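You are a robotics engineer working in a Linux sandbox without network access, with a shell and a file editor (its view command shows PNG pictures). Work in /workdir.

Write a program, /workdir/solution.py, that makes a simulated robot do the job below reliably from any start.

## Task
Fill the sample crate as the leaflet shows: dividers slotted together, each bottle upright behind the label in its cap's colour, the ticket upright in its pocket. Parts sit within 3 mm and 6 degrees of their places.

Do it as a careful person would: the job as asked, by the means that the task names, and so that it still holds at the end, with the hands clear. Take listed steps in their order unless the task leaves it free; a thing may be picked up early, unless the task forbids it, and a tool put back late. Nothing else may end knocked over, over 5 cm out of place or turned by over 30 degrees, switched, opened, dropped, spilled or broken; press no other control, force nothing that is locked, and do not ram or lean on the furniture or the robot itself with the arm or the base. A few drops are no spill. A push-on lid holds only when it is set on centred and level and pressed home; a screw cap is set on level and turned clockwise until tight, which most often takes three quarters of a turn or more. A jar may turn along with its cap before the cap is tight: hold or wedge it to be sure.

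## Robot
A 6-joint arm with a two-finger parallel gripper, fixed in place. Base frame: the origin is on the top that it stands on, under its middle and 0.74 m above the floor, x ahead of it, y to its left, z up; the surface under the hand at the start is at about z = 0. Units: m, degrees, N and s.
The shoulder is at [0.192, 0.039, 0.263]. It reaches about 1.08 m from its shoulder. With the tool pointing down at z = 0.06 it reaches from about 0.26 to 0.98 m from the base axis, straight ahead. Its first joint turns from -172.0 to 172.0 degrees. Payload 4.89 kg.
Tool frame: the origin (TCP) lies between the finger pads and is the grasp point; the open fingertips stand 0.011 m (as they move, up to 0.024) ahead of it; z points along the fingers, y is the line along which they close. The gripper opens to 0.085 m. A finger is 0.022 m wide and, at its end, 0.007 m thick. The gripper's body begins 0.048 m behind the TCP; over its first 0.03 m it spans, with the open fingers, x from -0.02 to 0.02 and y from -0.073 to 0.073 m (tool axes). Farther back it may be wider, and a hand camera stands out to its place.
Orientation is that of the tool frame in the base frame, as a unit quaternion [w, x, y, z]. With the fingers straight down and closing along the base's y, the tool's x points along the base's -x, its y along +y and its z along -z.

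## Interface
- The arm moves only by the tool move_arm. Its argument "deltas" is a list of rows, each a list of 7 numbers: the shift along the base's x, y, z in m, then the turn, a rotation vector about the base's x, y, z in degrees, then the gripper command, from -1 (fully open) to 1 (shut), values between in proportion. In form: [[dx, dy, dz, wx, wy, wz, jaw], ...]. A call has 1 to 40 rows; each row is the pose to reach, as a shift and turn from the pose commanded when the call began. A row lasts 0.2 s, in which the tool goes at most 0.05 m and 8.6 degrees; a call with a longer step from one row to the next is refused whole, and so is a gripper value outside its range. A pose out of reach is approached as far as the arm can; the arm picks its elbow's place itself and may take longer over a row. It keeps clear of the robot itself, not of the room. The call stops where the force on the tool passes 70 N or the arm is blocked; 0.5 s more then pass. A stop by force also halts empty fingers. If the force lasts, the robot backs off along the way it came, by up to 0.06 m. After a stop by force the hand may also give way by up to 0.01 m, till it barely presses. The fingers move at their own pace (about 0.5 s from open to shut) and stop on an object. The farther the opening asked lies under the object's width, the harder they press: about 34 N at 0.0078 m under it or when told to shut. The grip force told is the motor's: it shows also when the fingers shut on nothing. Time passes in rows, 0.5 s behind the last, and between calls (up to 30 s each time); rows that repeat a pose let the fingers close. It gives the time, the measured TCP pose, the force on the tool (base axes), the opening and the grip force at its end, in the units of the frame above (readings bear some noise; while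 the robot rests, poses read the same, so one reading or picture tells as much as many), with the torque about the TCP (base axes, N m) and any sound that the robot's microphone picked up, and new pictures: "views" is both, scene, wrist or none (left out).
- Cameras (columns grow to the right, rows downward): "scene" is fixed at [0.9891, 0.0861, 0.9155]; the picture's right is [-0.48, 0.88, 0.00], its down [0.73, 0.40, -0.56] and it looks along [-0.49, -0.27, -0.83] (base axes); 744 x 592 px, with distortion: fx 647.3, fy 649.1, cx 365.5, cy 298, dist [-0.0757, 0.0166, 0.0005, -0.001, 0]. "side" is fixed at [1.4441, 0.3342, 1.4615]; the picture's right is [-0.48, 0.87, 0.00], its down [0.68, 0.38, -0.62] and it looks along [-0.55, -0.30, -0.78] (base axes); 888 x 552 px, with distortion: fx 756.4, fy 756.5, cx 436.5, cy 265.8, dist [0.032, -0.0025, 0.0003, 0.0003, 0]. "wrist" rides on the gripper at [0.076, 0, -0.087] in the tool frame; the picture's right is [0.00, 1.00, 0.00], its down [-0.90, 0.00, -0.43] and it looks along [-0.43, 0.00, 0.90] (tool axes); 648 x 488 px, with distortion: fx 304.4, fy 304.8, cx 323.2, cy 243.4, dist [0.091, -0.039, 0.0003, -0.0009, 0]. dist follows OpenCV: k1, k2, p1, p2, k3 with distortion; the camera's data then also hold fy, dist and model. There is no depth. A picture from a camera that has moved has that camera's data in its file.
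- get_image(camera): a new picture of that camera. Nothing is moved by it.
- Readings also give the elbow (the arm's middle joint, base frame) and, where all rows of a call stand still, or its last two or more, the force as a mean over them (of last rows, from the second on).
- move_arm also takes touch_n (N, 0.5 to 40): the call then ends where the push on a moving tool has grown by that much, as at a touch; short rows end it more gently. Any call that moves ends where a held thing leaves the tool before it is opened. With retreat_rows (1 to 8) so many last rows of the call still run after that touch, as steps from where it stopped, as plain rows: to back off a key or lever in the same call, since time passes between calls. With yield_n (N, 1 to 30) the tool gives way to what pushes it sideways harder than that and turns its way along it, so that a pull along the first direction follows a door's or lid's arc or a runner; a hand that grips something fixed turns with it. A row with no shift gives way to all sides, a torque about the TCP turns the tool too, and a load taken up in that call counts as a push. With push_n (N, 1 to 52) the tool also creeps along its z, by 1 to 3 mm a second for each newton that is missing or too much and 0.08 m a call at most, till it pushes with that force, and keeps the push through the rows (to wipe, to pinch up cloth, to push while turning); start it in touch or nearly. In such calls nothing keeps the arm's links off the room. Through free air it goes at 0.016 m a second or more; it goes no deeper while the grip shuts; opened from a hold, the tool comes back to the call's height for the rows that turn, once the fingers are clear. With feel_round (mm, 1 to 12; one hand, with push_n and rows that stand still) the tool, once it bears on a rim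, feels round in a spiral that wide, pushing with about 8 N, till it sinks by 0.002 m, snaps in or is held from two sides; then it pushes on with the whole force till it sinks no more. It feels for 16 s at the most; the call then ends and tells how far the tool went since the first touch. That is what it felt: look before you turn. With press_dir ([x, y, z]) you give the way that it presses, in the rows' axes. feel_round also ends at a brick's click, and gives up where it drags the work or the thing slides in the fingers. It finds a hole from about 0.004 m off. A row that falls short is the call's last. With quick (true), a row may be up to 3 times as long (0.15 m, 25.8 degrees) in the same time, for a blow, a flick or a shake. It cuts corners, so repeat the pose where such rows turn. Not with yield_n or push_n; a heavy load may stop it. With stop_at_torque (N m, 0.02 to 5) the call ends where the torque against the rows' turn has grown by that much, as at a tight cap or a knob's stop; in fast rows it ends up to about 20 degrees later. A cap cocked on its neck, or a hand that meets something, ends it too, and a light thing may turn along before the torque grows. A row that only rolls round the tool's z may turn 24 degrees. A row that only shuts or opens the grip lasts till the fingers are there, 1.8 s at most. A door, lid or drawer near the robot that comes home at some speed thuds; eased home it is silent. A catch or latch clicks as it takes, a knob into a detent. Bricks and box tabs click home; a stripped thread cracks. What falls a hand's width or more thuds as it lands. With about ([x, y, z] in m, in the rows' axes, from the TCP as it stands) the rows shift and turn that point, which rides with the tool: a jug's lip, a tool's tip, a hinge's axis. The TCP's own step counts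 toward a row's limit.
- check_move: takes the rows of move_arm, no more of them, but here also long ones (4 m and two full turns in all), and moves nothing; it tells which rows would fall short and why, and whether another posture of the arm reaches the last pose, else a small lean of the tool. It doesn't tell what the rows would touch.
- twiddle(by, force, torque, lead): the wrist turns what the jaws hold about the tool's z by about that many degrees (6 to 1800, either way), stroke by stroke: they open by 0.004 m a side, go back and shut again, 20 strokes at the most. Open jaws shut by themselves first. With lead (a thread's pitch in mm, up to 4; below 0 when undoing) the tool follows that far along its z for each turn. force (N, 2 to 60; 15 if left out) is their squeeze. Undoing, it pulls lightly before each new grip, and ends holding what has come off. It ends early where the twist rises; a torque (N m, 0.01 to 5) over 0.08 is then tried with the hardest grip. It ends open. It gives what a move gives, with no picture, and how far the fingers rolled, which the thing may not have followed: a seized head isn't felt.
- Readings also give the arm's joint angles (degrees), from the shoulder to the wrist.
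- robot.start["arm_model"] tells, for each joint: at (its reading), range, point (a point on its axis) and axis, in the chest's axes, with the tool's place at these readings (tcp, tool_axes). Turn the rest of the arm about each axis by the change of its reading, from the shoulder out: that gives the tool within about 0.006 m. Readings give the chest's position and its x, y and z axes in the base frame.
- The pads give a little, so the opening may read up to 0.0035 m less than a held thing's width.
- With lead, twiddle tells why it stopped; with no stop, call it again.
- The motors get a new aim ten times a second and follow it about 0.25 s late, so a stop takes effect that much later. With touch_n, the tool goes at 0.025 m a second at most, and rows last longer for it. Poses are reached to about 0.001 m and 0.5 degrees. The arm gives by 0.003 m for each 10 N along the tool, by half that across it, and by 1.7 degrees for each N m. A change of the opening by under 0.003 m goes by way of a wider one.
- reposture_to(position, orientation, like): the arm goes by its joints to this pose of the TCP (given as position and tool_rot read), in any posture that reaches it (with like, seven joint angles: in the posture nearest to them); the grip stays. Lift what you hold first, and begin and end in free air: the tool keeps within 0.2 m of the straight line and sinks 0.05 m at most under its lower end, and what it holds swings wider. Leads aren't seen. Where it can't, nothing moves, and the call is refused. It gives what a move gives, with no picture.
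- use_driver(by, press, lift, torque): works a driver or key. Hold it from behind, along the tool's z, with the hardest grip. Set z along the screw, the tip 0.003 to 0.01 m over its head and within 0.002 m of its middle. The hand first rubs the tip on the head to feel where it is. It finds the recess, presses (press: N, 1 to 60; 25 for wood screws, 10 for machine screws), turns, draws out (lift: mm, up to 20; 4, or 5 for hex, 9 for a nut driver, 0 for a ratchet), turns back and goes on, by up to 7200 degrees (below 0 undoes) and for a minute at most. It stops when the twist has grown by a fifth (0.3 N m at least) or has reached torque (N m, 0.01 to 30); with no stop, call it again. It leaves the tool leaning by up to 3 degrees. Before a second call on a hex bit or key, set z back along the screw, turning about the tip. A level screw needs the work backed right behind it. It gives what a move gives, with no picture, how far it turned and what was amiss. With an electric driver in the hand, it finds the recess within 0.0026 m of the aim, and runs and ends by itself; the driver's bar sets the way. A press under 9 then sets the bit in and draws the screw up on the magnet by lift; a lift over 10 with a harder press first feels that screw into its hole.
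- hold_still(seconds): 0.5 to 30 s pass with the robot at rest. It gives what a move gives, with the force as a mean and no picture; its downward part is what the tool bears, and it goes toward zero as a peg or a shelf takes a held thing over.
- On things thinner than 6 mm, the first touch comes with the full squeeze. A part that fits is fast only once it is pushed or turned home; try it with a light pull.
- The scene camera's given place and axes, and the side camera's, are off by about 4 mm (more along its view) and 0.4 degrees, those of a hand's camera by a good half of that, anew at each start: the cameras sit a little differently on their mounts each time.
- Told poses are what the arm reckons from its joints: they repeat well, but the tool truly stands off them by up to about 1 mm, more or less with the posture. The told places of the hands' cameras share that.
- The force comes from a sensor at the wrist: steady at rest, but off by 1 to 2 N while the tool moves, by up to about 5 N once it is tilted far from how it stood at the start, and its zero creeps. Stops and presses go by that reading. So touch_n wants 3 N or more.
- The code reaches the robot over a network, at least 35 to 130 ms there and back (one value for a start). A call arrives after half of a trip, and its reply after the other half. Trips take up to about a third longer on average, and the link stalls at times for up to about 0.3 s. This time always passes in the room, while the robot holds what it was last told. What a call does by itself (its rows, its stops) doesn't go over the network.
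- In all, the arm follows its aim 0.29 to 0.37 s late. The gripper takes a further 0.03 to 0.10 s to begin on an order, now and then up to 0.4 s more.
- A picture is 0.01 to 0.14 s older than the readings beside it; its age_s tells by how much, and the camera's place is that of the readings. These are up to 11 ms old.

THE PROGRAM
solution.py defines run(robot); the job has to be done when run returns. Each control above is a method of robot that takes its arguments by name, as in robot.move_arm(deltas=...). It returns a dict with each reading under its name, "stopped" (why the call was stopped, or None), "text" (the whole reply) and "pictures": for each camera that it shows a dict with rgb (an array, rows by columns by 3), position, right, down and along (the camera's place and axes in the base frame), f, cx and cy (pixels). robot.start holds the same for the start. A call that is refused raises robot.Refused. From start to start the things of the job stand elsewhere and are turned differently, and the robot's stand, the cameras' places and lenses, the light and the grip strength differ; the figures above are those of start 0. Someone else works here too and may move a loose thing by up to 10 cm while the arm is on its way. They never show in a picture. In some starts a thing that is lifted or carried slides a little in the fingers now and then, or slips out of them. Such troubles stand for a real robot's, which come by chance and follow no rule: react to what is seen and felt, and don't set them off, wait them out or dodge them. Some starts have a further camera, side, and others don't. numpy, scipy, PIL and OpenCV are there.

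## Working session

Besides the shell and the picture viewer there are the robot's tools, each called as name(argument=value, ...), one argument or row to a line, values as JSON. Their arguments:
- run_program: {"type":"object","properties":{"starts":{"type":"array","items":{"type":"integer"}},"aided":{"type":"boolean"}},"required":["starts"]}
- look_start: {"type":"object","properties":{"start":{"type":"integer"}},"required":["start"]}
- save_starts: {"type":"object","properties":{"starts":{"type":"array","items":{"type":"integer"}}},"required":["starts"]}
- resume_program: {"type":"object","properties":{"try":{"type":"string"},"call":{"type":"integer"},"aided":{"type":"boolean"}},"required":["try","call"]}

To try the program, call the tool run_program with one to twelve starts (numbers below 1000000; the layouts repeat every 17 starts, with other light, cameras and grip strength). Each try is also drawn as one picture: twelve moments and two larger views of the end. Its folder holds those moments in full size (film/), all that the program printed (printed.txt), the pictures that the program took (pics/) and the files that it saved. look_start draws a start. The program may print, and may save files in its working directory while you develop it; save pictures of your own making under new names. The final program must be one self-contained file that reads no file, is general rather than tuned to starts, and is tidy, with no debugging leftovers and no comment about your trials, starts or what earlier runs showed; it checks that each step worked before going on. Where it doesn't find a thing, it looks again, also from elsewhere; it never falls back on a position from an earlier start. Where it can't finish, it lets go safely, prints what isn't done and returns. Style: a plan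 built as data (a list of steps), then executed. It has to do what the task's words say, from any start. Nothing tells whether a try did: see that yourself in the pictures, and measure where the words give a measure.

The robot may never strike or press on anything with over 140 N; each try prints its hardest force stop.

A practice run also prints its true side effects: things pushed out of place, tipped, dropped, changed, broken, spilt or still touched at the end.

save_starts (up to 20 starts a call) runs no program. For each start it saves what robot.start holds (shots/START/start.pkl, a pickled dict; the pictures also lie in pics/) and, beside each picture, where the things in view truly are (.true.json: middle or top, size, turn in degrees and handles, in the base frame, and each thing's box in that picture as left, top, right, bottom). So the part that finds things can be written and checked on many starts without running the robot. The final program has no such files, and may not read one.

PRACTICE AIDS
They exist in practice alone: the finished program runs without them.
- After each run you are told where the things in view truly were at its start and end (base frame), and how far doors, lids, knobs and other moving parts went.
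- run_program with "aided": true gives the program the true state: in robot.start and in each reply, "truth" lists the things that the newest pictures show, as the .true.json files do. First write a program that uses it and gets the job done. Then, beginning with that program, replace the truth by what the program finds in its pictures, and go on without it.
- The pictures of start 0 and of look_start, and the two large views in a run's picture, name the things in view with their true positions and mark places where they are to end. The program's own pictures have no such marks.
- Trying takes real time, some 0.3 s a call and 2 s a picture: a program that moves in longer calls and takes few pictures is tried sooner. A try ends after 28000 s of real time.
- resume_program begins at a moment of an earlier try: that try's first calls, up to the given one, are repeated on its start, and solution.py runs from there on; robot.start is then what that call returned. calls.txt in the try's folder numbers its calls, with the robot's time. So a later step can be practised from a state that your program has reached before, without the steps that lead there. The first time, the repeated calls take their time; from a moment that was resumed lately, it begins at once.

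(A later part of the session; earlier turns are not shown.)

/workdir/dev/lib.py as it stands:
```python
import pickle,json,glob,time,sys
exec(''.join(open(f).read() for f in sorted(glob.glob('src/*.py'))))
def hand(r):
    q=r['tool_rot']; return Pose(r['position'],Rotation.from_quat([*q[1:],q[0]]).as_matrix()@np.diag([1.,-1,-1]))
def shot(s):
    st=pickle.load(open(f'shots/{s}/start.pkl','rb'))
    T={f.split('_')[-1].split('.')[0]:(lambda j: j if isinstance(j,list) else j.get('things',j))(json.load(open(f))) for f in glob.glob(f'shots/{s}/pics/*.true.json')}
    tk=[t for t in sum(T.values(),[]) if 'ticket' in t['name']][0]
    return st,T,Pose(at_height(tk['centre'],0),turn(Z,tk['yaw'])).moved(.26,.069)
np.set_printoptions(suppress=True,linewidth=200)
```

run_program(
  starts=[18,24,25,26,17,19],
  aided=true,
)

```text
start 18: the program ran to its end; ended at 1 s after 2 calls; force stops 0; side effects: none; picture: runs/009_start18/film.png
truly, at the start (base frame, m): long divider middle [0.325, -0.29, 0.036], turned -90.0 degrees; short divider middle [0.245, -0.29, 0.036], turned -90.0 degrees; long divider middle [0.365, -0.29, 0.036], turned -90.0 degrees; short divider middle [0.285, -0.29, 0.037], turned -90.0 degrees; lot ticket middle [0.206, -0.29, 0.04], turned -90.0 degrees; white-capped bottle middle [0.274, -0.825, 0.044], turned 70.0 degrees; white-capped bottle middle [0.167, -0.739, 0.044], turned -73.0 degrees; white-capped bottle middle [0.406, -0.924, 0.044], turned -142.0 degrees; blue-capped bottle middle [0.076, -0.797, 0.044], turned -6.0 degrees; blue-capped bottle middle [0.353, -0.726, 0.044], turned 148.0 degrees; blue-capped bottle middle [0.154, -0.845, 0.044], turned -57.0 degrees; red-capped bottle middle [0.25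, -0.721, 0.044], turned 43.0 degrees; red-capped bottle middle [0.351, -0.815, 0.044], turned -167.0 degrees; red-capped bottle middle [0.26, -0.915, 0.044], turned 125.0 degrees; sample crate middle [0.275, -0.553, 0.028], turned -90.0 degrees
truly, at the end (base frame, m): long divider middle [0.325, -0.29, 0.036], turned -90.0 degrees; short divider middle [0.245, -0.29, 0.036], turned -90.0 degrees; long divider middle [0.365, -0.29, 0.036], turned -90.0 degrees; short divider middle [0.285, -0.29, 0.037], turned -90.0 degrees; lot ticket middle [0.206, -0.29, 0.04], turned -90.0 degrees; white-capped bottle middle [0.274, -0.825, 0.044], turned 70.0 degrees; white-capped bottle middle [0.167, -0.739, 0.044], turned -73.0 degrees; white-capped bottle middle [0.406, -0.924, 0.044], turned -142.0 degrees; blue-capped bottle middle [0.076, -0.797, 0.044], turned -6.0 degrees; blue-capped bottle middle [0.353, -0.726, 0.044], turned 148.0 degrees; blue-capped bottle middle [0.154, -0.845, 0.044], turned -57.0 degrees; red-capped bottle middle [0.25, -0.721, 0.044], turned 43.0 degrees; red-capped bottle middle [0.351, -0.815, 0.044], turned -167.0 degrees; red-capped bottle middle [0.26, -0.915, 0.044], turned 125.0 degrees; sample crate middle [0.275, -0.553, 0.028], turned -90.0 degrees
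ve(*(arm.facing_out(at_height(point, SAFE_HEIGHT)) for point in (halfway, spot)))
    ~~~~~~~~^^^^^^^^^^^^^^^^^^^^^^^^^^^^^^^^^^^^^^^^^^^^^^^^^^^^^^^^^^^^^^^^^^^^^^^^^^^^^^^
  File "solution.py", line 801, in <genexpr>
    arm.move(*(arm.facing_out(at_height(point, SAFE_HEIGHT)) for point in (halfway, spot)))
               ^^^^^^^^^^^^^^
AttributeError: 'Arm' object has no attribute 'facing_out'

start 24: the program ran to its end; ended at 1 s after 2 calls; force stops 0; side effects: none; picture: runs/009_start24/film.png
truly, at the start (base frame, m): long divider middle [0.81, -0.325, 0.036], turned -180.0 degrees; short divider middle [0.81, -0.245, 0.036], turned -180.0 degrees; long divider middle [0.81, -0.365, 0.036], turned -180.0 degrees; short divider middle [0.81, -0.285, 0.037], turned 180.0 degrees; lot ticket middle [0.81, -0.206, 0.04], turned -180.0 degrees; white-capped bottle middle [0.275, -0.274, 0.044], turned -20.0 degrees; white-capped bottle middle [0.48, -0.084, 0.044], turned 178.0 degrees; white-capped bottle middle [0.268, -0.447, 0.044], turned 152.0 degrees; blue-capped bottle middle [0.269, -0.106, 0.044], turned -120.0 degrees; blue-capped bottle middle [0.349, -0.355, 0.044], turned -87.0 degrees; blue-capped bottle middle [0.385, -0.178, 0.044], turned -102.0 degrees; red-capped bottle middle [0.358, -0.253, 0.044], turned -68.0 degrees; red-capped bottle middle [0.251, -0.368, 0.044], turned 95.0 degrees; red-capped bottle middle [0.208, -0.194, 0.044], turned 13.0 degrees; leaflet middle [0.582, -0.523, 0.133], turned 172.0 degrees; sample crate middle [0.547, -0.275, 0.028], turned -180.0 degrees
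truly, at the end (base frame, m): long divider middle [0.81, -0.325, 0.036], turned -180.0 degrees; short divider middle [0.81, -0.245, 0.036], turned -180.0 degrees; long divider middle [0.81, -0.365, 0.036], turned -180.0 degrees; short divider middle [0.81, -0.285, 0.037], turned 180.0 degrees; lot ticket middle [0.81, -0.206, 0.04], turned -180.0 degrees; white-capped bottle middle [0.275, -0.274, 0.044], turned -20.0 degrees; white-capped bottle middle [0.48, -0.084, 0.044], turned 178.0 degrees; white-capped bottle middle [0.268, -0.447, 0.044], turned 152.0 degrees; blue-capped bottle middle [0.269, -0.106, 0.044], turned -120.0 degrees; blue-capped bottle middle [0.349, -0.355, 0.044], turned -87.0 degrees; blue-capped bottle middle [0.385, -0.178, 0.044], turned -102.0 degrees; red-capped bottle middle [0.358, -0.253, 0.044], turned -68.0 degrees; red-capped bottle middle [0.251, -0.368, 0.044], turned 95.0 degrees; red-capped bottle middle [0.208, -0.194, 0.044], turned 13.0 degrees; leaflet middle [0.582, -0.523, 0.133], turned 172.0 degrees
ve(*(arm.facing_out(at_height(point, SAFE_HEIGHT)) for point in (halfway, spot)))
    ~~~~~~~~^^^^^^^^^^^^^^^^^^^^^^^^^^^^^^^^^^^^^^^^^^^^^^^^^^^^^^^^^^^^^^^^^^^^^^^^^^^^^^^
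  File "solution.py", line 801, in <genexpr>
    arm.move(*(arm.facing_out(at_height(point, SAFE_HEIGHT)) for point in (halfway, spot)))
               ^^^^^^^^^^^^^^
AttributeError: 'Arm' object has no attribute 'facing_out'

start 25: the program ran to its end; ended at 1 s after 2 calls; force stops 0; side effects: none; picture: runs/009_start25/film.png
truly, at the start (base frame, m): long divider middle [0.435, 0.025, 0.036], turned -45.0 degrees; short divider middle [0.378, -0.032, 0.036], turned -45.0 degrees; long divider middle [0.463, 0.053, 0.036], turned -45.0 degrees; short divider middle [0.406, -0.004, 0.037], turned -45.0 degrees; lot ticket middle [0.351, -0.059, 0.04], turned -45.0 degrees; white-capped bottle middle [0.777, -0.39, 0.044], turned 115.0 degrees; white-capped bottle middle [0.575, -0.406, 0.044], turned -31.0 degrees; white-capped bottle middle [0.87, -0.264, 0.044], turned -64.0 degrees; blue-capped bottle middle [0.727, -0.571, 0.044], turned 22.0 degrees; blue-capped bottle middle [0.766, -0.249, 0.044], turned -154.0 degrees; blue-capped bottle middle [0.735, -0.47, 0.044], turned -40.0 degrees; red-capped bottle middle [0.651, -0.357, 0.044], turned 63.0 degrees; red-capped bottle middle [0.837, -0.337, 0.044], turned -125.0 degrees; red-capped bottle middle [0.84, -0.442, 0.044], turned 172.0 degrees; sample crate middle [0.586, -0.197, 0.028], turned -45.0 degrees
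truly, at the end (base frame, m): long divider middle [0.435, 0.025, 0.036], turned -45.0 degrees; short divider middle [0.378, -0.032, 0.036], turned -45.0 degrees; long divider middle [0.463, 0.053, 0.036], turned -45.0 degrees; short divider middle [0.406, -0.004, 0.037], turned -45.0 degrees; lot ticket middle [0.351, -0.059, 0.04], turned -45.0 degrees; white-capped bottle middle [0.777, -0.39, 0.044], turned 115.0 degrees; white-capped bottle middle [0.575, -0.406, 0.044], turned -31.0 degrees; white-capped bottle middle [0.87, -0.264, 0.044], turned -64.0 degrees; blue-capped bottle middle [0.727, -0.571, 0.044], turned 22.0 degrees; blue-capped bottle middle [0.766, -0.249, 0.044], turned -154.0 degrees; blue-capped bottle middle [0.735, -0.47, 0.044], turned -40.0 degrees; red-capped bottle middle [0.651, -0.357, 0.044], turned 63.0 degrees; red-capped bottle middle [0.837, -0.337, 0.044], turned -125.0 degrees; red-capped bottle middle [0.84, -0.442, 0.044], turned 172.0 degrees
ve(*(arm.facing_out(at_height(point, SAFE_HEIGHT)) for point in (halfway, spot)))
    ~~~~~~~~^^^^^^^^^^^^^^^^^^^^^^^^^^^^^^^^^^^^^^^^^^^^^^^^^^^^^^^^^^^^^^^^^^^^^^^^^^^^^^^
  File "solution.py", line 801, in <genexpr>
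    arm.move(*(arm.facing_out(at_height(point, SAFE_HEIGHT)) for point in (halfway, spot)))
               ^^^^^^^^^^^^^^
AttributeError: 'Arm' object has no attribute 'facing_out'

start 26: the program ran to its end; ended at 1 s after 2 calls; force stops 0; side effects: none; picture: runs/009_start26/film.png
truly, at the start (base frame, m): long divider middle [0.325, -0.29, 0.036], turned -90.0 degrees; short divider middle [0.245, -0.29, 0.036], turned -90.0 degrees; long divider middle [0.365, -0.29, 0.036], turned -90.0 degrees; short divider middle [0.285, -0.29, 0.037], turned -90.0 degrees; lot ticket middle [0.206, -0.29, 0.04], turned -90.0 degrees; white-capped bottle middle [0.274, -0.825, 0.044], turned 70.0 degrees; white-capped bottle middle [0.118, -0.725, 0.044], turned -61.0 degrees; white-capped bottle middle [0.446, -0.904, 0.044], turned -117.0 degrees; blue-capped bottle middle [0.147, -0.896, 0.044], turned -1.0 degrees; blue-capped bottle middle [0.362, -0.721, 0.044], turned 144.0 degrees; blue-capped bottle middle [0.176, -0.825, 0.044], turned -77.0 degrees; red-capped bottle middle [0.25, -0.714, 0.044], turned 47.0 degrees; red-capped bottle middle [0.369, -0.807, 0.044], turned -164.0 degrees; red-capped bottle middle [0.281, -0.919, 0.044], turned 114.0 degrees; sample crate middle [0.275, -0.553, 0.028], turned -90.0 degrees
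truly, at the end (base frame, m): long divider middle [0.325, -0.29, 0.036], turned -90.0 degrees; short divider middle [0.245, -0.29, 0.036], turned -90.0 degrees; long divider middle [0.365, -0.29, 0.036], turned -90.0 degrees; short divider middle [0.285, -0.29, 0.037], turned -90.0 degrees; lot ticket middle [0.206, -0.29, 0.04], turned -90.0 degrees; white-capped bottle middle [0.274, -0.825, 0.044], turned 70.0 degrees; white-capped bottle middle [0.118, -0.725, 0.044], turned -61.0 degrees; white-capped bottle middle [0.446, -0.904, 0.044], turned -117.0 degrees; blue-capped bottle middle [0.147, -0.896, 0.044], turned -1.0 degrees; blue-capped bottle middle [0.362, -0.721, 0.044], turned 144.0 degrees; blue-capped bottle middle [0.176, -0.825, 0.044], turned -77.0 degrees; red-capped bottle middle [0.25, -0.714, 0.044], turned 47.0 degrees; red-capped bottle middle [0.369, -0.807, 0.044], turned -164.0 degrees; red-capped bottle middle [0.281, -0.919, 0.044], turned 114.0 degrees
ve(*(arm.facing_out(at_height(point, SAFE_HEIGHT)) for point in (halfway, spot)))
    ~~~~~~~~^^^^^^^^^^^^^^^^^^^^^^^^^^^^^^^^^^^^^^^^^^^^^^^^^^^^^^^^^^^^^^^^^^^^^^^^^^^^^^^
  File "solution.py", line 801, in <genexpr>
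    arm.move(*(arm.facing_out(at_height(point, SAFE_HEIGHT)) for point in (halfway, spot)))
               ^^^^^^^^^^^^^^
AttributeError: 'Arm' object has no attribute 'facing_out'

start 17: the program ran to its end; ended at 2 s after 2 calls; force stops 0; side effects: none; picture: runs/009_start17/film.png
truly, at the start (base frame, m): long divider middle [0.81, -0.325, 0.036], turned 180.0 degrees; short divider middle [0.81, -0.245, 0.036], turned 180.0 degrees; long divider middle [0.81, -0.365, 0.036], turned 180.0 degrees; short divider middle [0.81, -0.285, 0.037], turned 180.0 degrees; lot ticket middle [0.81, -0.206, 0.04], turned 180.0 degrees; white-capped bottle middle [0.275, -0.274, 0.044], turned -20.0 degrees; white-capped bottle middle [0.473, -0.077, 0.044], turned 149.0 degrees; white-capped bottle middle [0.223, -0.451, 0.044], turned 104.0 degrees; blue-capped bottle middle [0.335, -0.107, 0.044], turned -100.0 degrees; blue-capped bottle middle [0.392, -0.364, 0.044], turned 64.0 degrees; blue-capped bottle middle [0.26, -0.186, 0.044], turned -129.0 degrees; red-capped bottle middle [0.374, -0.243, 0.044], turned -88.0 degrees; red-capped bottle middle [0.317, -0.403, 0.044], turned 88.0 degrees; red-capped bottle middle [0.174, -0.255, 0.044], turned -7.0 degrees; sample crate middle [0.547, -0.275, 0.028], turned 180.0 degrees; leaflet middle [0.615, -0.546, 0.133], turned -178.0 degrees
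truly, at the end (base frame, m): long divider middle [0.81, -0.325, 0.036], turned 180.0 degrees; short divider middle [0.81, -0.245, 0.036], turned 180.0 degrees; long divider middle [0.81, -0.365, 0.036], turned 180.0 degrees; short divider middle [0.81, -0.285, 0.037], turned 180.0 degrees; lot ticket middle [0.81, -0.206, 0.04], turned 180.0 degrees; white-capped bottle middle [0.275, -0.274, 0.044], turned -20.0 degrees; white-capped bottle middle [0.473, -0.077, 0.044], turned 149.0 degrees; white-capped bottle middle [0.223, -0.451, 0.044], turned 104.0 degrees; blue-capped bottle middle [0.335, -0.107, 0.044], turned -100.0 degrees; blue-capped bottle middle [0.392, -0.364, 0.044], turned 64.0 degrees; blue-capped bottle middle [0.26, -0.186, 0.044], turned -129.0 degrees; red-capped bottle middle [0.374, -0.243, 0.044], turned -88.0 degrees; red-capped bottle middle [0.317, -0.403, 0.044], turned 88.0 degrees; red-capped bottle middle [0.174, -0.255, 0.044], turned -7.0 degrees; sample crate middle [0.547, -0.275, 0.028], turned 180.0 degrees; leaflet middle [0.615, -0.546, 0.133], turned -178.0 degrees
ve(*(arm.facing_out(at_height(point, SAFE_HEIGHT)) for point in (halfway, spot)))
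    ~~~~~~~~^^^^^^^^^^^^^^^^^^^^^^^^^^^^^^^^^^^^^^^^^^^^^^^^^^^^^^^^^^^^^^^^^^^^^^^^^^^^^^^
  File "solution.py", line 801, in <genexpr>
    arm.move(*(arm.facing_out(at_height(point, SAFE_HEIGHT)) for point in (halfway, spot)))
               ^^^^^^^^^^^^^^
AttributeError: 'Arm' object has no attribute 'facing_out'

start 19: the program ran to its end; ended at 1 s after 2 calls; force stops 0; side effects: none; picture: runs/009_start19/film.png
truly, at the start (base frame, m): long divider middle [0.86, -0.275, 0.036], turned 180.0 degrees; short divider middle [0.86, -0.195, 0.036], turned 180.0 degrees; long divider middle [0.86, -0.315, 0.036], turned 180.0 degrees; short divider middle [0.86, -0.235, 0.037], turned 180.0 degrees; lot ticket middle [0.86, -0.156, 0.04], turned 180.0 degrees; white-capped bottle middle [0.326, -0.222, 0.044], turned -18.0 degrees; white-capped bottle middle [0.493, -0.039, 0.044], turned -176.0 degrees; white-capped bottle middle [0.329, -0.434, 0.044], turned 134.0 degrees; blue-capped bottle middle [0.238, -0.154, 0.044], turned -92.0 degrees; blue-capped bottle middle [0.41, -0.3, 0.044], turned 67.0 degrees; blue-capped bottle middle [0.419, -0.111, 0.044], turned -174.0 degrees; red-capped bottle middle [0.419, -0.22, 0.044], turned -49.0 degrees; red-capped bottle middle [0.284, -0.317, 0.044], turned 108.0 degrees; red-capped bottle middle [0.243, -0.226, 0.044], turned 18.0 degrees; sample crate middle [0.597, -0.225, 0.028], turned 180.0 degrees
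truly, at the end (base frame, m): long divider middle [0.86, -0.275, 0.036], turned 180.0 degrees; short divider middle [0.86, -0.195, 0.036], turned 180.0 degrees; long divider middle [0.86, -0.315, 0.036], turned 180.0 degrees; short divider middle [0.86, -0.235, 0.037], turned 180.0 degrees; lot ticket middle [0.86, -0.156, 0.04], turned 180.0 degrees; white-capped bottle middle [0.326, -0.222, 0.044], turned -18.0 degrees; white-capped bottle middle [0.493, -0.039, 0.044], turned -176.0 degrees; white-capped bottle middle [0.329, -0.434, 0.044], turned 134.0 degrees; blue-capped bottle middle [0.238, -0.154, 0.044], turned -92.0 degrees; blue-capped bottle middle [0.41, -0.3, 0.044], turned 67.0 degrees; blue-capped bottle middle [0.419, -0.111, 0.044], turned -174.0 degrees; red-capped bottle middle [0.419, -0.22, 0.044], turned -49.0 degrees; red-capped bottle middle [0.284, -0.317, 0.044], turned 108.0 degrees; red-capped bottle middle [0.243, -0.226, 0.044], turned 18.0 degrees; sample crate middle [0.597, -0.225, 0.028], turned 180.0 degrees
ve(*(arm.facing_out(at_height(point, SAFE_HEIGHT)) for point in (halfway, spot)))
    ~~~~~~~~^^^^^^^^^^^^^^^^^^^^^^^^^^^^^^^^^^^^^^^^^^^^^^^^^^^^^^^^^^^^^^^^^^^^^^^^^^^^^^^
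  File "solution.py", line 801, in <genexpr>
    arm.move(*(arm.facing_out(at_height(point, SAFE_HEIGHT)) for point in (halfway, spot)))
               ^^^^^^^^^^^^^^
AttributeError: 'Arm' object has no attribute 'facing_out'
```

```bash
cd /workdir; python -W ignore dev/ev.py 009
```

```text
17 div 288.2/0 bot 284.8/0 tic 356.8/3 | seen | t None
18 div 288.2/0 bot 294.5/0 tic 356.8/3 | seen | t None
19 div 288.2/0 bot 290.2/0 tic 356.8/3 | seen | t NoneTraceback (most recent call last):
  File "/workdir/dev/ev.py", line 7, in <module>
    c=[t for t in T if 'crate' in t['name']][0]; C=Pose(at_height(c['centre'],0),turn(Z,c['yaw'])).moved(-.0035)
      ~~~~~~~~~~~~~~~~~~~~~~~~~~~~~~~~~~~~~~^^^
IndexError: list index out of range
```

```bash
cd /workdir && wc -l src/*.py && cat src/d_arm.py
```

```text
  237 src/a_head.py
  147 src/b_crate.py
  205 src/c_parts.py
  120 src/d_arm.py
  508 src/e_job.py
 1217 total
# ---------------------------------------------------------------- arm

FULL_GAP = 0.085
TOOL_TO_HAND = np.diag([1.0, -1.0, -1.0])
CAMERA_X = 0.076  # the wrist camera's place along the hand's x
WRIST_Z, WRIST_OFFSET = 0.242, 0.127  # the wrist's place behind the TCP and beside the arm's plane
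MAX_ROLL = 165


class Arm:
    """Moves the hand between poses and keeps the latest reading."""

    def __init__(self, robot):
        self.robot, self.reading = robot, robot.start
        self.axis = np.array(robot.start["arm_model"]["point"][0], float)
        self.aim, self.opening = self.pose, FULL_GAP

    @property
    def pose(self):
        w, *xyz = self.reading["tool_rot"]
        return Pose(self.reading["position"], Rotation.from_quat([*xyz, w]).as_matrix() @ TOOL_TO_HAND)

    @property
    def gap(self):
        return self.reading["finger_gap"]

    def bearing(self, hand):
        """About the first joint's angle at a pose."""
        x, y, _ = hand(WRIST_Z * Z) - self.axis
        return np.degrees(np.arctan2(y, x) - np.arcsin(min(1, WRIST_OFFSET / np.hypot(x, y))))

    def roll(self, hand):
        """About the last joint's angle at a pose."""
        return wrap(self.bearing(hand) - hand.yaw + 180)

    def strain(self, hand):
        """How far the wrist is outside the ring that it reaches with ease."""
        radius = apart(hand(WRIST_Z * Z), self.axis)
        return max(0, 0.29 - radius, radius - 0.88)

    def easiest(self, hands):
        return min(hands, key=lambda hand: abs(self.roll(hand)))

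    def between(self, start, goal, step):
        """Poses along a straight line that turn the way round which the last joint allows."""
        swing = self.bearing(goal) - self.bearing(start) - self.roll(goal) + self.roll(start)
        leans = [Rotation.from_matrix(turn(Z, -pose.yaw) @ pose.R).as_rotvec(degrees=True)
                 for pose in (start, goal)]
        count = 1 + int(max(norm(goal.p - start.p) / step, np.hypot(swing, norm(leans[1] - leans[0])) / 8))
        return [Pose(start.p + t * (goal.p - start.p),
                     turn(Z, start.yaw + t * swing) @ turn(leans[0] + t * (leans[1] - leans[0]), 1))
                for t in np.arange(1, count + 1) / count]

    def rows(self, poses):
        jaw = float(np.clip(1 - 2 * self.opening / FULL_GAP, -1, 1))
        rows, last = [], np.zeros(3)
        for pose in poses:
            vector = Rotation.from_matrix(pose.R @ self.aim.R.T).as_rotvec(degrees=True)
            other_way = vector - 360 * unit(vector)
            last = vector if norm(vector - last) <= norm(other_way - last) else other_way
            rows.append([*map(float, pose.p - self.aim.p), *map(float, last), jaw])
        return rows

    def path(self, goals, step):
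        return [pose for start, goal in zip([self.aim, *goals], goals)
                for pose in self.between(start, goal, step)]

    def reaches(self, *goals):
        way = self.path(goals[:1], 0.04)
        reply = self.robot.check_move(deltas=self.rows([*way[:-1:4], *goals]))
        return "would fall short" not in reply

    def move(self, *goals, gap=None, step=0.04, touch=None):
        """Goes through the goals; tells whether a touch of `touch` newtons ended the move."""
        self.opening = self.opening if gap is None else gap
        poses = self.path(goals or [self.aim], step)
        while poses:
            count = 40 if touch else 21
            batch, poses = poses[:count], poses[count:]
            guard = {"touch_n": touch} if touch else {}
            self.reading = self.robot.move_arm(deltas=self.rows(batch), **guard)
            short = any(key.startswith("out of reach") for key in self.reading)
            stopped = self.reading["stopped"]
            if not (short or stopped):
                # After a touch the commanded height is known only roughly; the readings refine it.
                self.aim = batch[-1].raised(0.2 * (self.pose.p[2] - batch[-1].p[2]) * (not touch))
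                continue
            if touch and not short and "left the tool" not in stopped:
                way = unit(batch[-1].p - self.aim.p)
                self.aim = Pose(self.aim.p + way * (way @ (self.pose.p - self.aim.p)), batch[-1].R)
                return True
            self.aim = self.pose
            raise Setback(stopped or "a pose is out of reach")
        return False


class Eyes:
    """Takes pictures and keeps what has been learnt about each camera."""

    def __init__(self, arm):
        self.arm, self.mounts, self.bench = arm, {}, {}
        self.fixed = [name for name in arm.robot.start["pictures"] if name != "wrist"]

    def view(self, name, picture):
        hand = self.arm.pose if name == "wrist" else None
        return View(picture, self.mounts.get(name), self.bench.get(name), hand, self.arm.gap)

    def look(self, name="wrist"):
        return self.view(name, self.arm.robot.get_image(camera=name)["pictures"][name])


def hand_points(gap):
    """Points on the outside of the fingers, the gripper's body, the wrist and its camera."""
    fingers = [(limb[:, None] + limb[None]).reshape(-1, 3) / 2 for limb in finger_limbs(gap)]
    body = [0.048 * ring(12) + z * Z for z in (0.075, 0.11, 0.15)]
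    body += [0.06 * ring(12) + z * Z for z in (0.19, 0.24, 0.29)]
    camera = lattice([0.05, 0.08, 0.11], [-0.035, 0, 0.035], [0.075, 0.11, 0.14])
    return np.unique(np.vstack([*fingers, *body, camera]), axis=0)
```

```bash
cd /workdir && cat src/e_job.py
```

```text
# ---------------------------------------------------------------- the plan


@dataclass(frozen=True)
class Step:
    part: Part
    place: Pose  # of the seated part, in the crate's frame
    turns: tuple  # turns about its upright axis with which it may go in
    entry: float  # height above its seat at which it first meets something
    release: float  # opening that frees it without touching its neighbours
    glide: float = 0.0  # last stretch that it slides by itself, where the fingers have no room


def make_plan(columns):
    """The leaflet's steps; `columns` gives the column behind the label of each colour."""
    def seated(part, x, y, yaw=0, floor=CRATE_FLOOR):
        return Pose((x, y, floor + part.height), turn(Z, yaw))

    either_way, diagonals = (0, 180), (43, 137, 223, 317)
    return [
        *(Step(LONG, seated(LONG, 0, y), either_way, 0.051, 0.02) for y in (0.0265, -0.0265)),
        *(Step(SHORT, seated(SHORT, x, 0, 90), either_way, 0.062, 0.02) for x in (-0.0285, 0.0285)),
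        *(Step(part, seated(part, columns[colour], y), diagonals, 0.062, 0.052)
          for colour, part in BOTTLES.items() for y in ROWS),
        Step(TICKET, seated(TICKET, POCKET_X, 0, 90, POCKET_FLOOR), either_way, 0.038, 0.008, glide=0.017),
    ]


# ---------------------------------------------------------------- carrying it out

SAFE_HEIGHT = 0.35  # the hand is above everything on the bench
CARRY_HEIGHT = 0.21  # a held part is above the bottles
TOLERANCE = 0.003
ATTEMPTS = 6
NUDGES = 0.0015 * np.array([(0, 0), (0, 0), (1, 0), (-1, 0), (0, 1), (0, -1), (2, 0), (-2, 0)])


class Job:
    """Knows where things stand and carries out the steps of the plan."""

    def __init__(self, robot):
        self.arm = Arm(robot)
        self.eyes = Eyes(self.arm)
        self.crate = self.leaflet = None
        self.rack = None  # (view, point in it) where plates were last seen
        self.bottles = []  # (colour, top) of those that stand on the bench
        self.part = self.held = self.source = None  # what is held, its pose in the hand, where it stood

    # ------------------------------------------------------------ finding the crate

    def survey(self):
        """Finds crate, leaflet and bottles and calibrates the cameras; gives the labels' columns."""
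        arm, eyes = self.arm, self.eyes
        arm.move(arm.aim.at_height(max(SAFE_HEIGHT, arm.aim.p[2])))
        crate = self.find_crate()
        hands = sorted((crate.moved(yaw=90 * k) for k in range(4)), key=arm.roll)
        hands = [hand.moved(yaw=arm.roll(hand) - np.clip(arm.roll(hand), -150, 150)) for hand in hands]
        views = []
        for index, x, y, z in [(0, -0.02, 0, 0.16), (1, -0.06, 0.04, 0.26), (1, 0, -0.03, 0.17),
                               (2, -0.02, 0, 0.16), (3, 0, 0.03, 0.17), (3, -0.06, -0.04, 0.26)]:
            arm.move(hands[index].moved(x, y, z))
            views.append(eyes.look())
        self.crate, eyes.mounts["wrist"] = calibrate(views, crate)
        fixed = [self.align(name) for name in eyes.fixed]
        rating, self.leaflet = find_leaflet(fixed, self.crate)
        if rating < 0.5:
            _, self.leaflet = find_leaflet(fixed + views, self.crate)
        self.note_bottles(fixed, self.crate.p)
        return read_labels(max(views, key=lambda view: label_strength(view, self.crate)), self.crate)

    def align(self, name):
        """Corrects a fixed camera's colours and place by the crate in its first picture; gives that view."""
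        eyes, picture = self.eyes, self.arm.robot.start["pictures"][name]
        eyes.bench[name] = bench_colour(View(picture), self.crate.p)
        view = eyes.view(name, picture)
        rating, seen = search(rim_score(view), self.crate, 0.035, 0.001, [0])
        if rating > 0.6:
            eyes.mounts[name] = Pose((self.crate.p - seen.p) @ view.told.R)
        return eyes.view(name, picture)

    def crate_spots(self):
        """Places to look for the crate: where the fixed cameras see it, then all round the arm."""
        for name in self.eyes.fixed:
            yield from (crate.p for crate in find_crates(self.eyes.look(name)))
        for bearing in range(-70, 51, 20):
            yield self.arm.axis + turn(Z, bearing) @ (0.55 * X)

    def find_crate(self):
        arm = self.arm
        for spot in self.crate_spots():
            halfway = unit(unit(at_height(spot, 0)) + unit(at_height(arm.aim.p, 0))) * apart(spot, 0)
            arm.move(*(arm.facing_out(at_height(point, SAFE_HEIGHT)) for point in (halfway, spot)))
            view = self.eyes.look()
            for crate in find_crates(view):
                self.eyes.bench["wrist"] = bench_colour(view, crate.p)
                arm.move(arm.facing_out(at_height(crate.p, SAFE_HEIGHT)))
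                return crate
        raise Setback("the crate is not to be seen")

    # ------------------------------------------------------------ moving about

    def travel(self, goal, gap=None):
        """Goes to a pose by way of the carrying height, keeping in front of the leaflet."""
        start = self.arm.aim
        height = max(CARRY_HEIGHT, goal.p[2])
        way = [start.at_height(max(height, start.p[2]))]
        if apart(start.p, goal.p) > 0.1:
            for end in (start, goal):
                x, y, _ = self.leaflet.inverse()(end.p)
                if y > -0.02:
                    way.append(Pose(self.leaflet((x, -0.03, height)), end.R))
        self.arm.move(*way, goal.at_height(height), goal, gap=gap)

    def clearance(self, points, but=None):
        """Least distance of points from the bench, the leaflet, the crate and the bottles except one."""
        x, y, z = self.leaflet.inverse()(points).T
        slope = np.radians(LEAFLET_SLOPE)
        leaflet = np.max([abs(x) - LEAFLET_WIDTH / 2, z * np.cos(slope) - y * np.sin(slope),
                          z - LEAFLET_HEIGHT * np.sin(slope)], axis=0) - 0.012
        x, y, z = self.crate.inverse()(points).T
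        crate = np.max([abs(x) - 0.097, abs(y) - 0.084, z - 0.095], axis=0)
        bottles = [np.maximum(apart(points, top) - BODY_RADIUS, z - top[2])
                   for _, top in self.bottles if but is None or apart(top, but) > 0.03]
        return np.min([z, leaflet, crate, *bottles])

    def in_crate(self, point):
        return (abs(self.crate.inverse()(point)[:2]) < np.add(CRATE_INSIDE, 0.016)).all()

    def on_bench(self, point):
        """Whether a point is in the working space: outside the crate and not behind the leaflet."""
        x, y, _ = self.leaflet.inverse()(point)
        return not self.in_crate(point) and y < (0.03 if abs(x) < LEAFLET_WIDTH / 2 else 0.18)

    def search_views(self):
        """Views of the bench: from the fixed cameras, then also from the hand at several places."""
        yield from map(self.eyes.look, self.eyes.fixed)
        for x, y in [(-0.22, -0.05), (0.1, -0.2), (0.34, -0.1), (0.24, 0.04)]:
            hand = self.arm.facing_out(self.crate((x, y, SAFE_HEIGHT)))
            if self.arm.reaches(hand):
                self.travel(hand, gap=FULL_GAP)
                yield from map(self.eyes.look, ["wrist", *self.eyes.fixed])

    def spare_spot(self):
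        """A free place on the bench in front of the crate."""
        view = self.eyes.look(self.eyes.fixed[0])
        amber = amber_mask(view)

        def merit(spot):
            clutter = view.sample(amber, at_height(spot, 0.02) + square(0.06, 0.01)).mean()
            return (min(self.clearance(spot[None]), 0.08) - self.arm.strain(Pose(spot))
                    - 0.2 * clutter - 0.05 * apart(spot, self.crate.p))

        return at_height(max(self.crate(lattice(span(0.15, 0.03), [-0.17, -0.2, -0.23], 0.08)), key=merit), 0)

    # ------------------------------------------------------------ fetching plates

    def plates_in_rack(self, part):
        view, spot = self.rack
        return [plate for plate in find_plates(view, part, spot) if self.on_bench(plate.p)]

    def plate_sightings(self, part):
        """Standing plates of one kind: where they were last seen, then from ever wider searches."""
        if self.rack:
            yield from self.plates_in_rack(part)
        for view in self.search_views():
            for spot in filter(self.on_bench, card_patches(view, part, self.crate.p)):
                hand = Pose(at_height(spot, CARRY_HEIGHT), self.crate.R)
                hand = self.arm.easiest([hand, hand.moved(yaw=180)])
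                if self.arm.reaches(hand):
                    self.travel(hand, gap=FULL_GAP)
                    self.rack = (self.eyes.look(), spot)
                    yield from self.plates_in_rack(part)
                    break

    def fetch_plate(self, part):
        for plate in self.plate_sightings(part):
            plate = self.arm.easiest([plate, plate.moved(yaw=180)])
            self.travel(plate.moved(part.length / 2 - 0.008 - CAMERA_X, 0, 0.06), gap=0.03)
            plate = measure_plate(self.eyes.look(), part, plate)
            if plate:
                self.pick(part, plate, plate.raised(part.grip), 0.02)
                return
        raise Setback(f"no standing {part.name} is to be seen")

    # ------------------------------------------------------------ fetching bottles

    def note_bottles(self, views, centre, reach=0.6):
        """Adds the standing bottles in these views to the known ones."""
        for view in views:
            for colour, top in find_bottles(view, centre, reach, 0.62 if reach < 0.15 else 0.78):
                if self.on_bench(top):
                    self.forget_bottle(top)
                    self.bottles.append((colour, top))

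    def forget_bottle(self, top):
        self.bottles = [known for known in self.bottles if apart(known[1], top) > 0.04]

    def known_bottle(self, colour, point):
        """Top of the known bottle of this colour that is nearest to a point, or None."""
        tops = [top for name, top in self.bottles if name == colour]
        return min(tops, key=lambda top: apart(top, point), default=None)

    def seek_bottle(self, part):
        """Looks around till a bottle of this kind is known to stand; one that lies is stood up."""
        for view in self.search_views():
            self.note_bottles([view], self.crate.p)
            if self.known_bottle(part.colour, self.crate.p) is not None:
                return
            standing = [top for _, top in self.bottles]
            lying = find_lying_bottle(view, part.colour, self.crate.p, 0.65, standing)
            if lying and self.on_bench(lying.p) and self.stand_up(part, lying, standing):
                return
        raise Setback(f"no {part.name} is to be seen")

    def best_grasp(self, hands, gaps, top):
        """(hand, opening) out of these: clear of other things, in reach, and as upright as can be."""
        arm, options, refused = self.arm, [], []
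        for gap in gaps:
            points = hand_points(gap)
            for hand in hands:
                room = min(self.clearance(hand.raised(rise)(points), but=top) for rise in (0, 0.04))
                if room > 0.001 and abs(arm.roll(hand)) < MAX_ROLL:
                    cost = (hand.tilt + 1000 * arm.strain(hand) - 1200 * min(room, 0.01) - 800 * gap
                            + abs(arm.roll(hand) - arm.roll(arm.aim)) / 50)
                    options.append((cost, hand, gap))
        for _, hand, gap in sorted(options, key=lambda option: option[0]):
            wrist = hand(WRIST_Z * Z)
            if sum(norm(wrist - other) < 0.02 for other in refused) < 3:
                if arm.reaches(hand.at_height(CARRY_HEIGHT), hand.raised(0.05), hand.raised(-0.005)):
                    return hand, gap
                refused.append(wrist)
        raise Setback("the hand cannot get at a bottle")

    def fetch_bottle(self, part):
        """Picks a bottle by its cap; one that needs a leaning hand is first brought nearer."""
        top = self.crate.p
        for _ in range(10):
            if self.known_bottle(part.colour, top) is None:
                self.seek_bottle(part)
            top = self.known_bottle(part.colour, top)
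            self.forget_bottle(top)
            hands = [Pose(top).moved(z=part.grip, yaw=yaw, lean=lean)
                     for lean in span(50, 10) for yaw in range(0, 360, 15)]
            hand, gap = self.best_grasp(hands, (0.062, 0.052), top)
            self.travel(hand.raised(0.06), gap=gap)
            seen = self.confirm_bottle(part, top, 0.015)
            if seen is not None and self.clearance(hand(hand_points(gap)) + seen - top, but=seen) > 0:
                self.arm.move(Pose(seen, hand.R).raised(part.grip + 0.03), step=0.02)
                seen = self.confirm_bottle(part, seen, 0.004)
                if seen is not None:
                    self.forget_bottle(seen)
                    self.pick(part, Pose(seen).moved(yaw=hand.yaw), Pose(seen, hand.R).raised(part.grip), gap)
                    if hand.tilt < 1:
                        return
                    top = self.set_down()
                    continue
            self.look_around()
        raise Setback(f"no {part.name} stays where it was seen")

    def confirm_bottle(self, part, top, tolerance):
        """Exact top of the bottle that the wrist camera should see at `top`, or None."""
        self.forget_bottle(top)
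        self.note_bottles([self.eyes.look()], top, 0.1)
        seen = self.known_bottle(part.colour, top)
        return seen if seen is not None and apart(seen, top) < tolerance else None

    def look_around(self):
        """Rises and takes note of where the bottles stand now."""
        self.arm.move(self.arm.aim.at_height(max(CARRY_HEIGHT, self.arm.aim.p[2])))
        self.note_bottles(map(self.eyes.look, self.eyes.fixed), self.crate.p)
        self.note_bottles([self.eyes.look()], self.arm.aim.p, 0.14)

    def stand_up(self, part, lying, standing):
        """Takes a lying bottle by its body and stands it on a free spot; False if none lies there."""
        def grasp(middle):
            hands = [middle.moved(0.008, 0, 0.005, yaw=yaw, lean=lean)
                     for yaw, lean in [(0, 20), (0, 30), (180, -45), (180, -52)]]
            return self.best_grasp(hands, (0.075, 0.06), None)

        hand, gap = grasp(lying)
        self.travel(hand.at_height(0.16), gap=FULL_GAP)
        lying = find_lying_bottle(self.eyes.look(), part.colour, lying.p, 0.08, standing)
        if lying is None:
            return False
        hand, gap = grasp(lying)
        bottle = lying.moved(BOTTLE_HEIGHT / 2, lean=90)
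        self.travel(hand.at_height(0.13), gap=gap)
        self.pick(part, bottle, hand, gap, rise=0.08)
        self.set_down()
        return True

    # ------------------------------------------------------------ holding

    def pick(self, part, pose, hand, gap, rise=0.03):
        """Grips a part at `pose`, coming from `rise` above `hand`, and lifts it as far."""
        arm = self.arm
        arm.move(hand.raised(rise), gap=gap, step=0.02)
        if arm.move(hand, touch=6):
            raise Setback("the fingers met something on their way down")
        arm.move(gap=0)
        self.part, self.source = part, pose
        self.held = Pose(arm.pose.inverse()(pose.p) * (1, 0, 1), hand.R.T @ pose.R)
        self.check_grip()
        arm.move(hand.raised(rise), step=0.015)
        self.check_grip()

    def check_grip(self):
        width = self.part.width
        if not max(0.4 * width, width - 0.005) < self.arm.gap < width + 0.007:
            raise Setback("it is not in the fingers")

    def hand_for(self, pose):
        """The hand's pose that brings the held part to `pose`."""
        return pose @ self.held.inverse()

    def lower(self, seat, height, touch, step=0.004):
        """Lowers the held part toward `height` above a seat till it touches; gives the height reached."""
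        self.arm.move(self.hand_for(seat.raised(height)), step=step, touch=touch)
        self.check_grip()
        return self.arm.pose(self.held.p)[2] - seat.p[2]

    def touch_down(self):
        """Brings the held part upright onto a free spot of the bench; gives its pose there."""
        arm, spot = self.arm, Pose(self.spare_spot(), self.crate.R).raised(self.part.height)
        points = hand_points(0.07)
        seats = [spot.moved(yaw=yaw) for yaw in range(0, 360, 15 if self.part.colour else 180)]
        for seat in sorted(seats, key=lambda seat: abs(arm.roll(self.hand_for(seat)))):
            hand = self.hand_for(seat)
            if self.clearance(hand(points)) > 0.004 and arm.reaches(hand.at_height(CARRY_HEIGHT), hand):
                self.travel(hand.raised(0.05))
                self.lower(seat, -0.04, 5)
                return seat
        raise Setback("there is no room to set it down")

    def set_down(self):
        """Stands the held part on a free spot and lets go of it; gives the place of its top."""
        top = self.touch_down().p
        if self.part.colour:
            self.bottles.append((self.part.colour, top))
        self.release(0.07)
        return top

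    def regrip(self):
        """Lets the held divider settle level on the bench between loose fingers and grips it anew."""
        arm = self.arm
        hand = self.hand_for(self.touch_down()).at_height(self.part.height + self.part.grip)
        arm.move(gap=self.part.width + 0.004)
        arm.move(hand, step=0.005)
        arm.move(gap=0)
        self.held = Pose(-self.part.grip * Z)
        self.check_grip()

    def release(self, gap):
        self.arm.move(gap=gap)
        self.part = None
        self.arm.move(self.arm.aim.moved(z=0.05), step=0.015)

    def put_back(self):
        """Stands the held plate in the slot that it came from; tells whether it went in."""
        self.travel(self.hand_for(self.source.raised(0.04)))
        for y in (0, 0.0006, -0.0006, 0.0012, -0.0012):
            slot = self.source.moved(y=y)
            self.arm.move(self.hand_for(slot.raised(0.03)), step=0.015)
            if self.lower(slot, -0.004, 4, step=0.002) < 0.01:
                self.release(0.02)
                return True
        return False

    def free_hand(self):
        """Puts down whatever is held and lifts the hand clear."""
        arm = self.arm
        if self.part and arm.gap > 0.4 * self.part.width:
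            try:
                if self.part.colour or not self.put_back():
                    self.set_down()
            except Setback:
                if arm.gap > 0.0008:
                    arm.move(arm.aim.at_height(0.04), step=0.005, touch=5)
                self.release(arm.gap + 0.012)
        self.part = None
        arm.move(arm.aim.at_height(max(CARRY_HEIGHT, arm.aim.p[2])), gap=max(arm.opening, 0.008))

    # ------------------------------------------------------------ placing

    def look_at_load(self):
        """Measures the held part and the crate in one picture; tells whether the part was made out."""
        self.check_grip()
        view, hand = self.eyes.look(), self.arm.pose
        self.crate = track_crate(view, self.crate) or self.crate
        measure = bottle_in_hand if self.part.colour else ticket_in_hand if self.part is TICKET else divider_in_hand
        pose = measure(view, self.part, hand @ self.held)
        if pose:
            self.held = hand.inverse() @ pose
        return pose is not None

    def seat_of(self, step):
        return self.arm.easiest([self.crate @ step.place.moved(yaw=angle) for angle in step.turns])

    def thread_divider(self, step, seat):
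        """Starts a divider in its grooves: one end dips in and moves up to the wall, then the other."""
        corner = Pose((step.part.length / 2, 0, -step.part.height))
        rim = CRATE_RIM - CRATE_FLOOR

        def tipped(x, z, lean):
            return self.hand_for((seat @ corner).moved(x, 0, z, lean=lean) @ corner.inverse())

        self.arm.move(tipped(-0.002, step.entry + 0.008, 4), step=0.015)
        if self.arm.move(tipped(-0.002, rim - 0.006, 4), step=0.003, touch=4):
            return False
        self.arm.move(tipped(0.0012, rim - 0.006, 4), tipped(0.0012, rim - 0.007, 4),
                      tipped(0.0012, rim - 0.014, 0), tipped(0, rim - 0.016, 0), step=0.001)
        return True

    def push_home(self, step, seat):
        """Lowers the held part into its place; tells whether it was felt to go all the way."""
        if step.part in (LONG, SHORT):
            if not self.thread_divider(step, seat):
                return False
        else:
            self.arm.move(self.hand_for(seat.raised(step.entry + 0.016)), step=0.015)
        if step.glide:
            return self.lower(seat, step.glide, 4, step=0.002) < step.glide + 0.004
        height = self.lower(seat, -0.005, 8)
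        if 0.002 < height < 0.02 and not step.part.colour:
            height = self.lower(seat, -0.005, 15, step=0.002)
        return height < (0.02 if step.part.colour else 0.004)

    def insert(self, step):
        """Carries the held part to the crate, tries till it is home, and lets go."""
        divider = step.part in (LONG, SHORT)
        for x, y in NUDGES * (0.4 if divider else 1):
            self.travel(self.hand_for(self.seat_of(step).raised(0.108 if step.part.colour else step.entry + 0.025)))
            measured = self.look_at_load()
            if (measured or not divider) and self.push_home(step, self.seat_of(step).moved(x, y)):
                self.release(step.release)
                return
            if divider:
                self.regrip()
        raise Setback("it does not go in")

    # ------------------------------------------------------------ checking

    def inspect(self):
        """A view of the whole crate from above its front or back."""
        hand = self.arm.easiest([self.crate.moved(yaw=yaw).moved(-0.01, 0, 0.17) for yaw in (90, 270)])
        self.arm.move(self.arm.aim.at_height(max(0.17, self.arm.aim.p[2])))
        self.travel(hand, gap=FULL_GAP)
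        view = self.eyes.look()
        self.crate = track_crate(view, self.crate) or self.crate
        return view

    def placement(self, step, view):
        """(pose, distance from its place) of the step's part in the crate; (None, inf) if it is not there."""
        part, seat = step.part, self.seat_of(step)
        if part.colour:
            top = cap_at(view, part.colour, seat.p, 0.008)
            if top is None:
                return None, np.inf
            x, y, _ = (top - seat.p) @ self.crate.R
            return Pose(top, seat.R), max(abs(x), abs(y) - 0.002)  # its cell holds it close along y
        edge = trace_plate(view, part, seat, reach=0.008)
        if edge is None:
            return None, np.inf
        lean = 0.004 if part is TICKET else 0  # the ticket's top may rest to either side
        return seat, max(apart(edge.p, seat.p) - lean, abs(plate_ends(view, part, edge)).max() - 0.002)

    def carry_out(self, step, pose=None):
        """Places the step's part, which is at `pose` if it is in the crate, and checks that it sits well."""
        part = step.part
        for attempt in range(ATTEMPTS):
            try:
                if pose:
                    self.travel(pose.raised(0.07), gap=step.release)
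                    self.pick(part, pose, pose.raised(part.grip), step.release)
                elif part.colour:
                    self.fetch_bottle(part)
                else:
                    self.fetch_plate(part)
                self.insert(step)
            except Setback as trouble:
                print(f"{part.name}: {trouble}")
                self.free_hand()
                self.look_around()
            pose, error = self.placement(step, self.inspect())
            if error < (0.0018 if attempt < 2 else TOLERANCE):
                return
        raise Setback(f"the {part.name} could not be placed")


def run(robot):
    job, to_do = Job(robot), None
    try:
        plan = make_plan(job.survey())
        to_do = list(plan)
        while to_do:
            job.carry_out(to_do[0])
            to_do.pop(0)
        view = job.inspect()
        loose = [step for step in plan if step.part not in (LONG, SHORT)]
        to_do = [step for step in loose if job.placement(step, view)[1] > TOLERANCE]
        while to_do:
            job.carry_out(to_do[0], job.placement(to_do[0], view)[0])
            to_do.pop(0)
    except Setback as trouble:
        left = "the whole job" if to_do is None else ", ".join(step.part.name for step in to_do)
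        print(f"Stopped because {trouble}. Not done: {left}.")
    job.free_hand()
    job.arm.move(job.arm.aim.at_height(SAFE_HEIGHT), gap=FULL_GAP)
```

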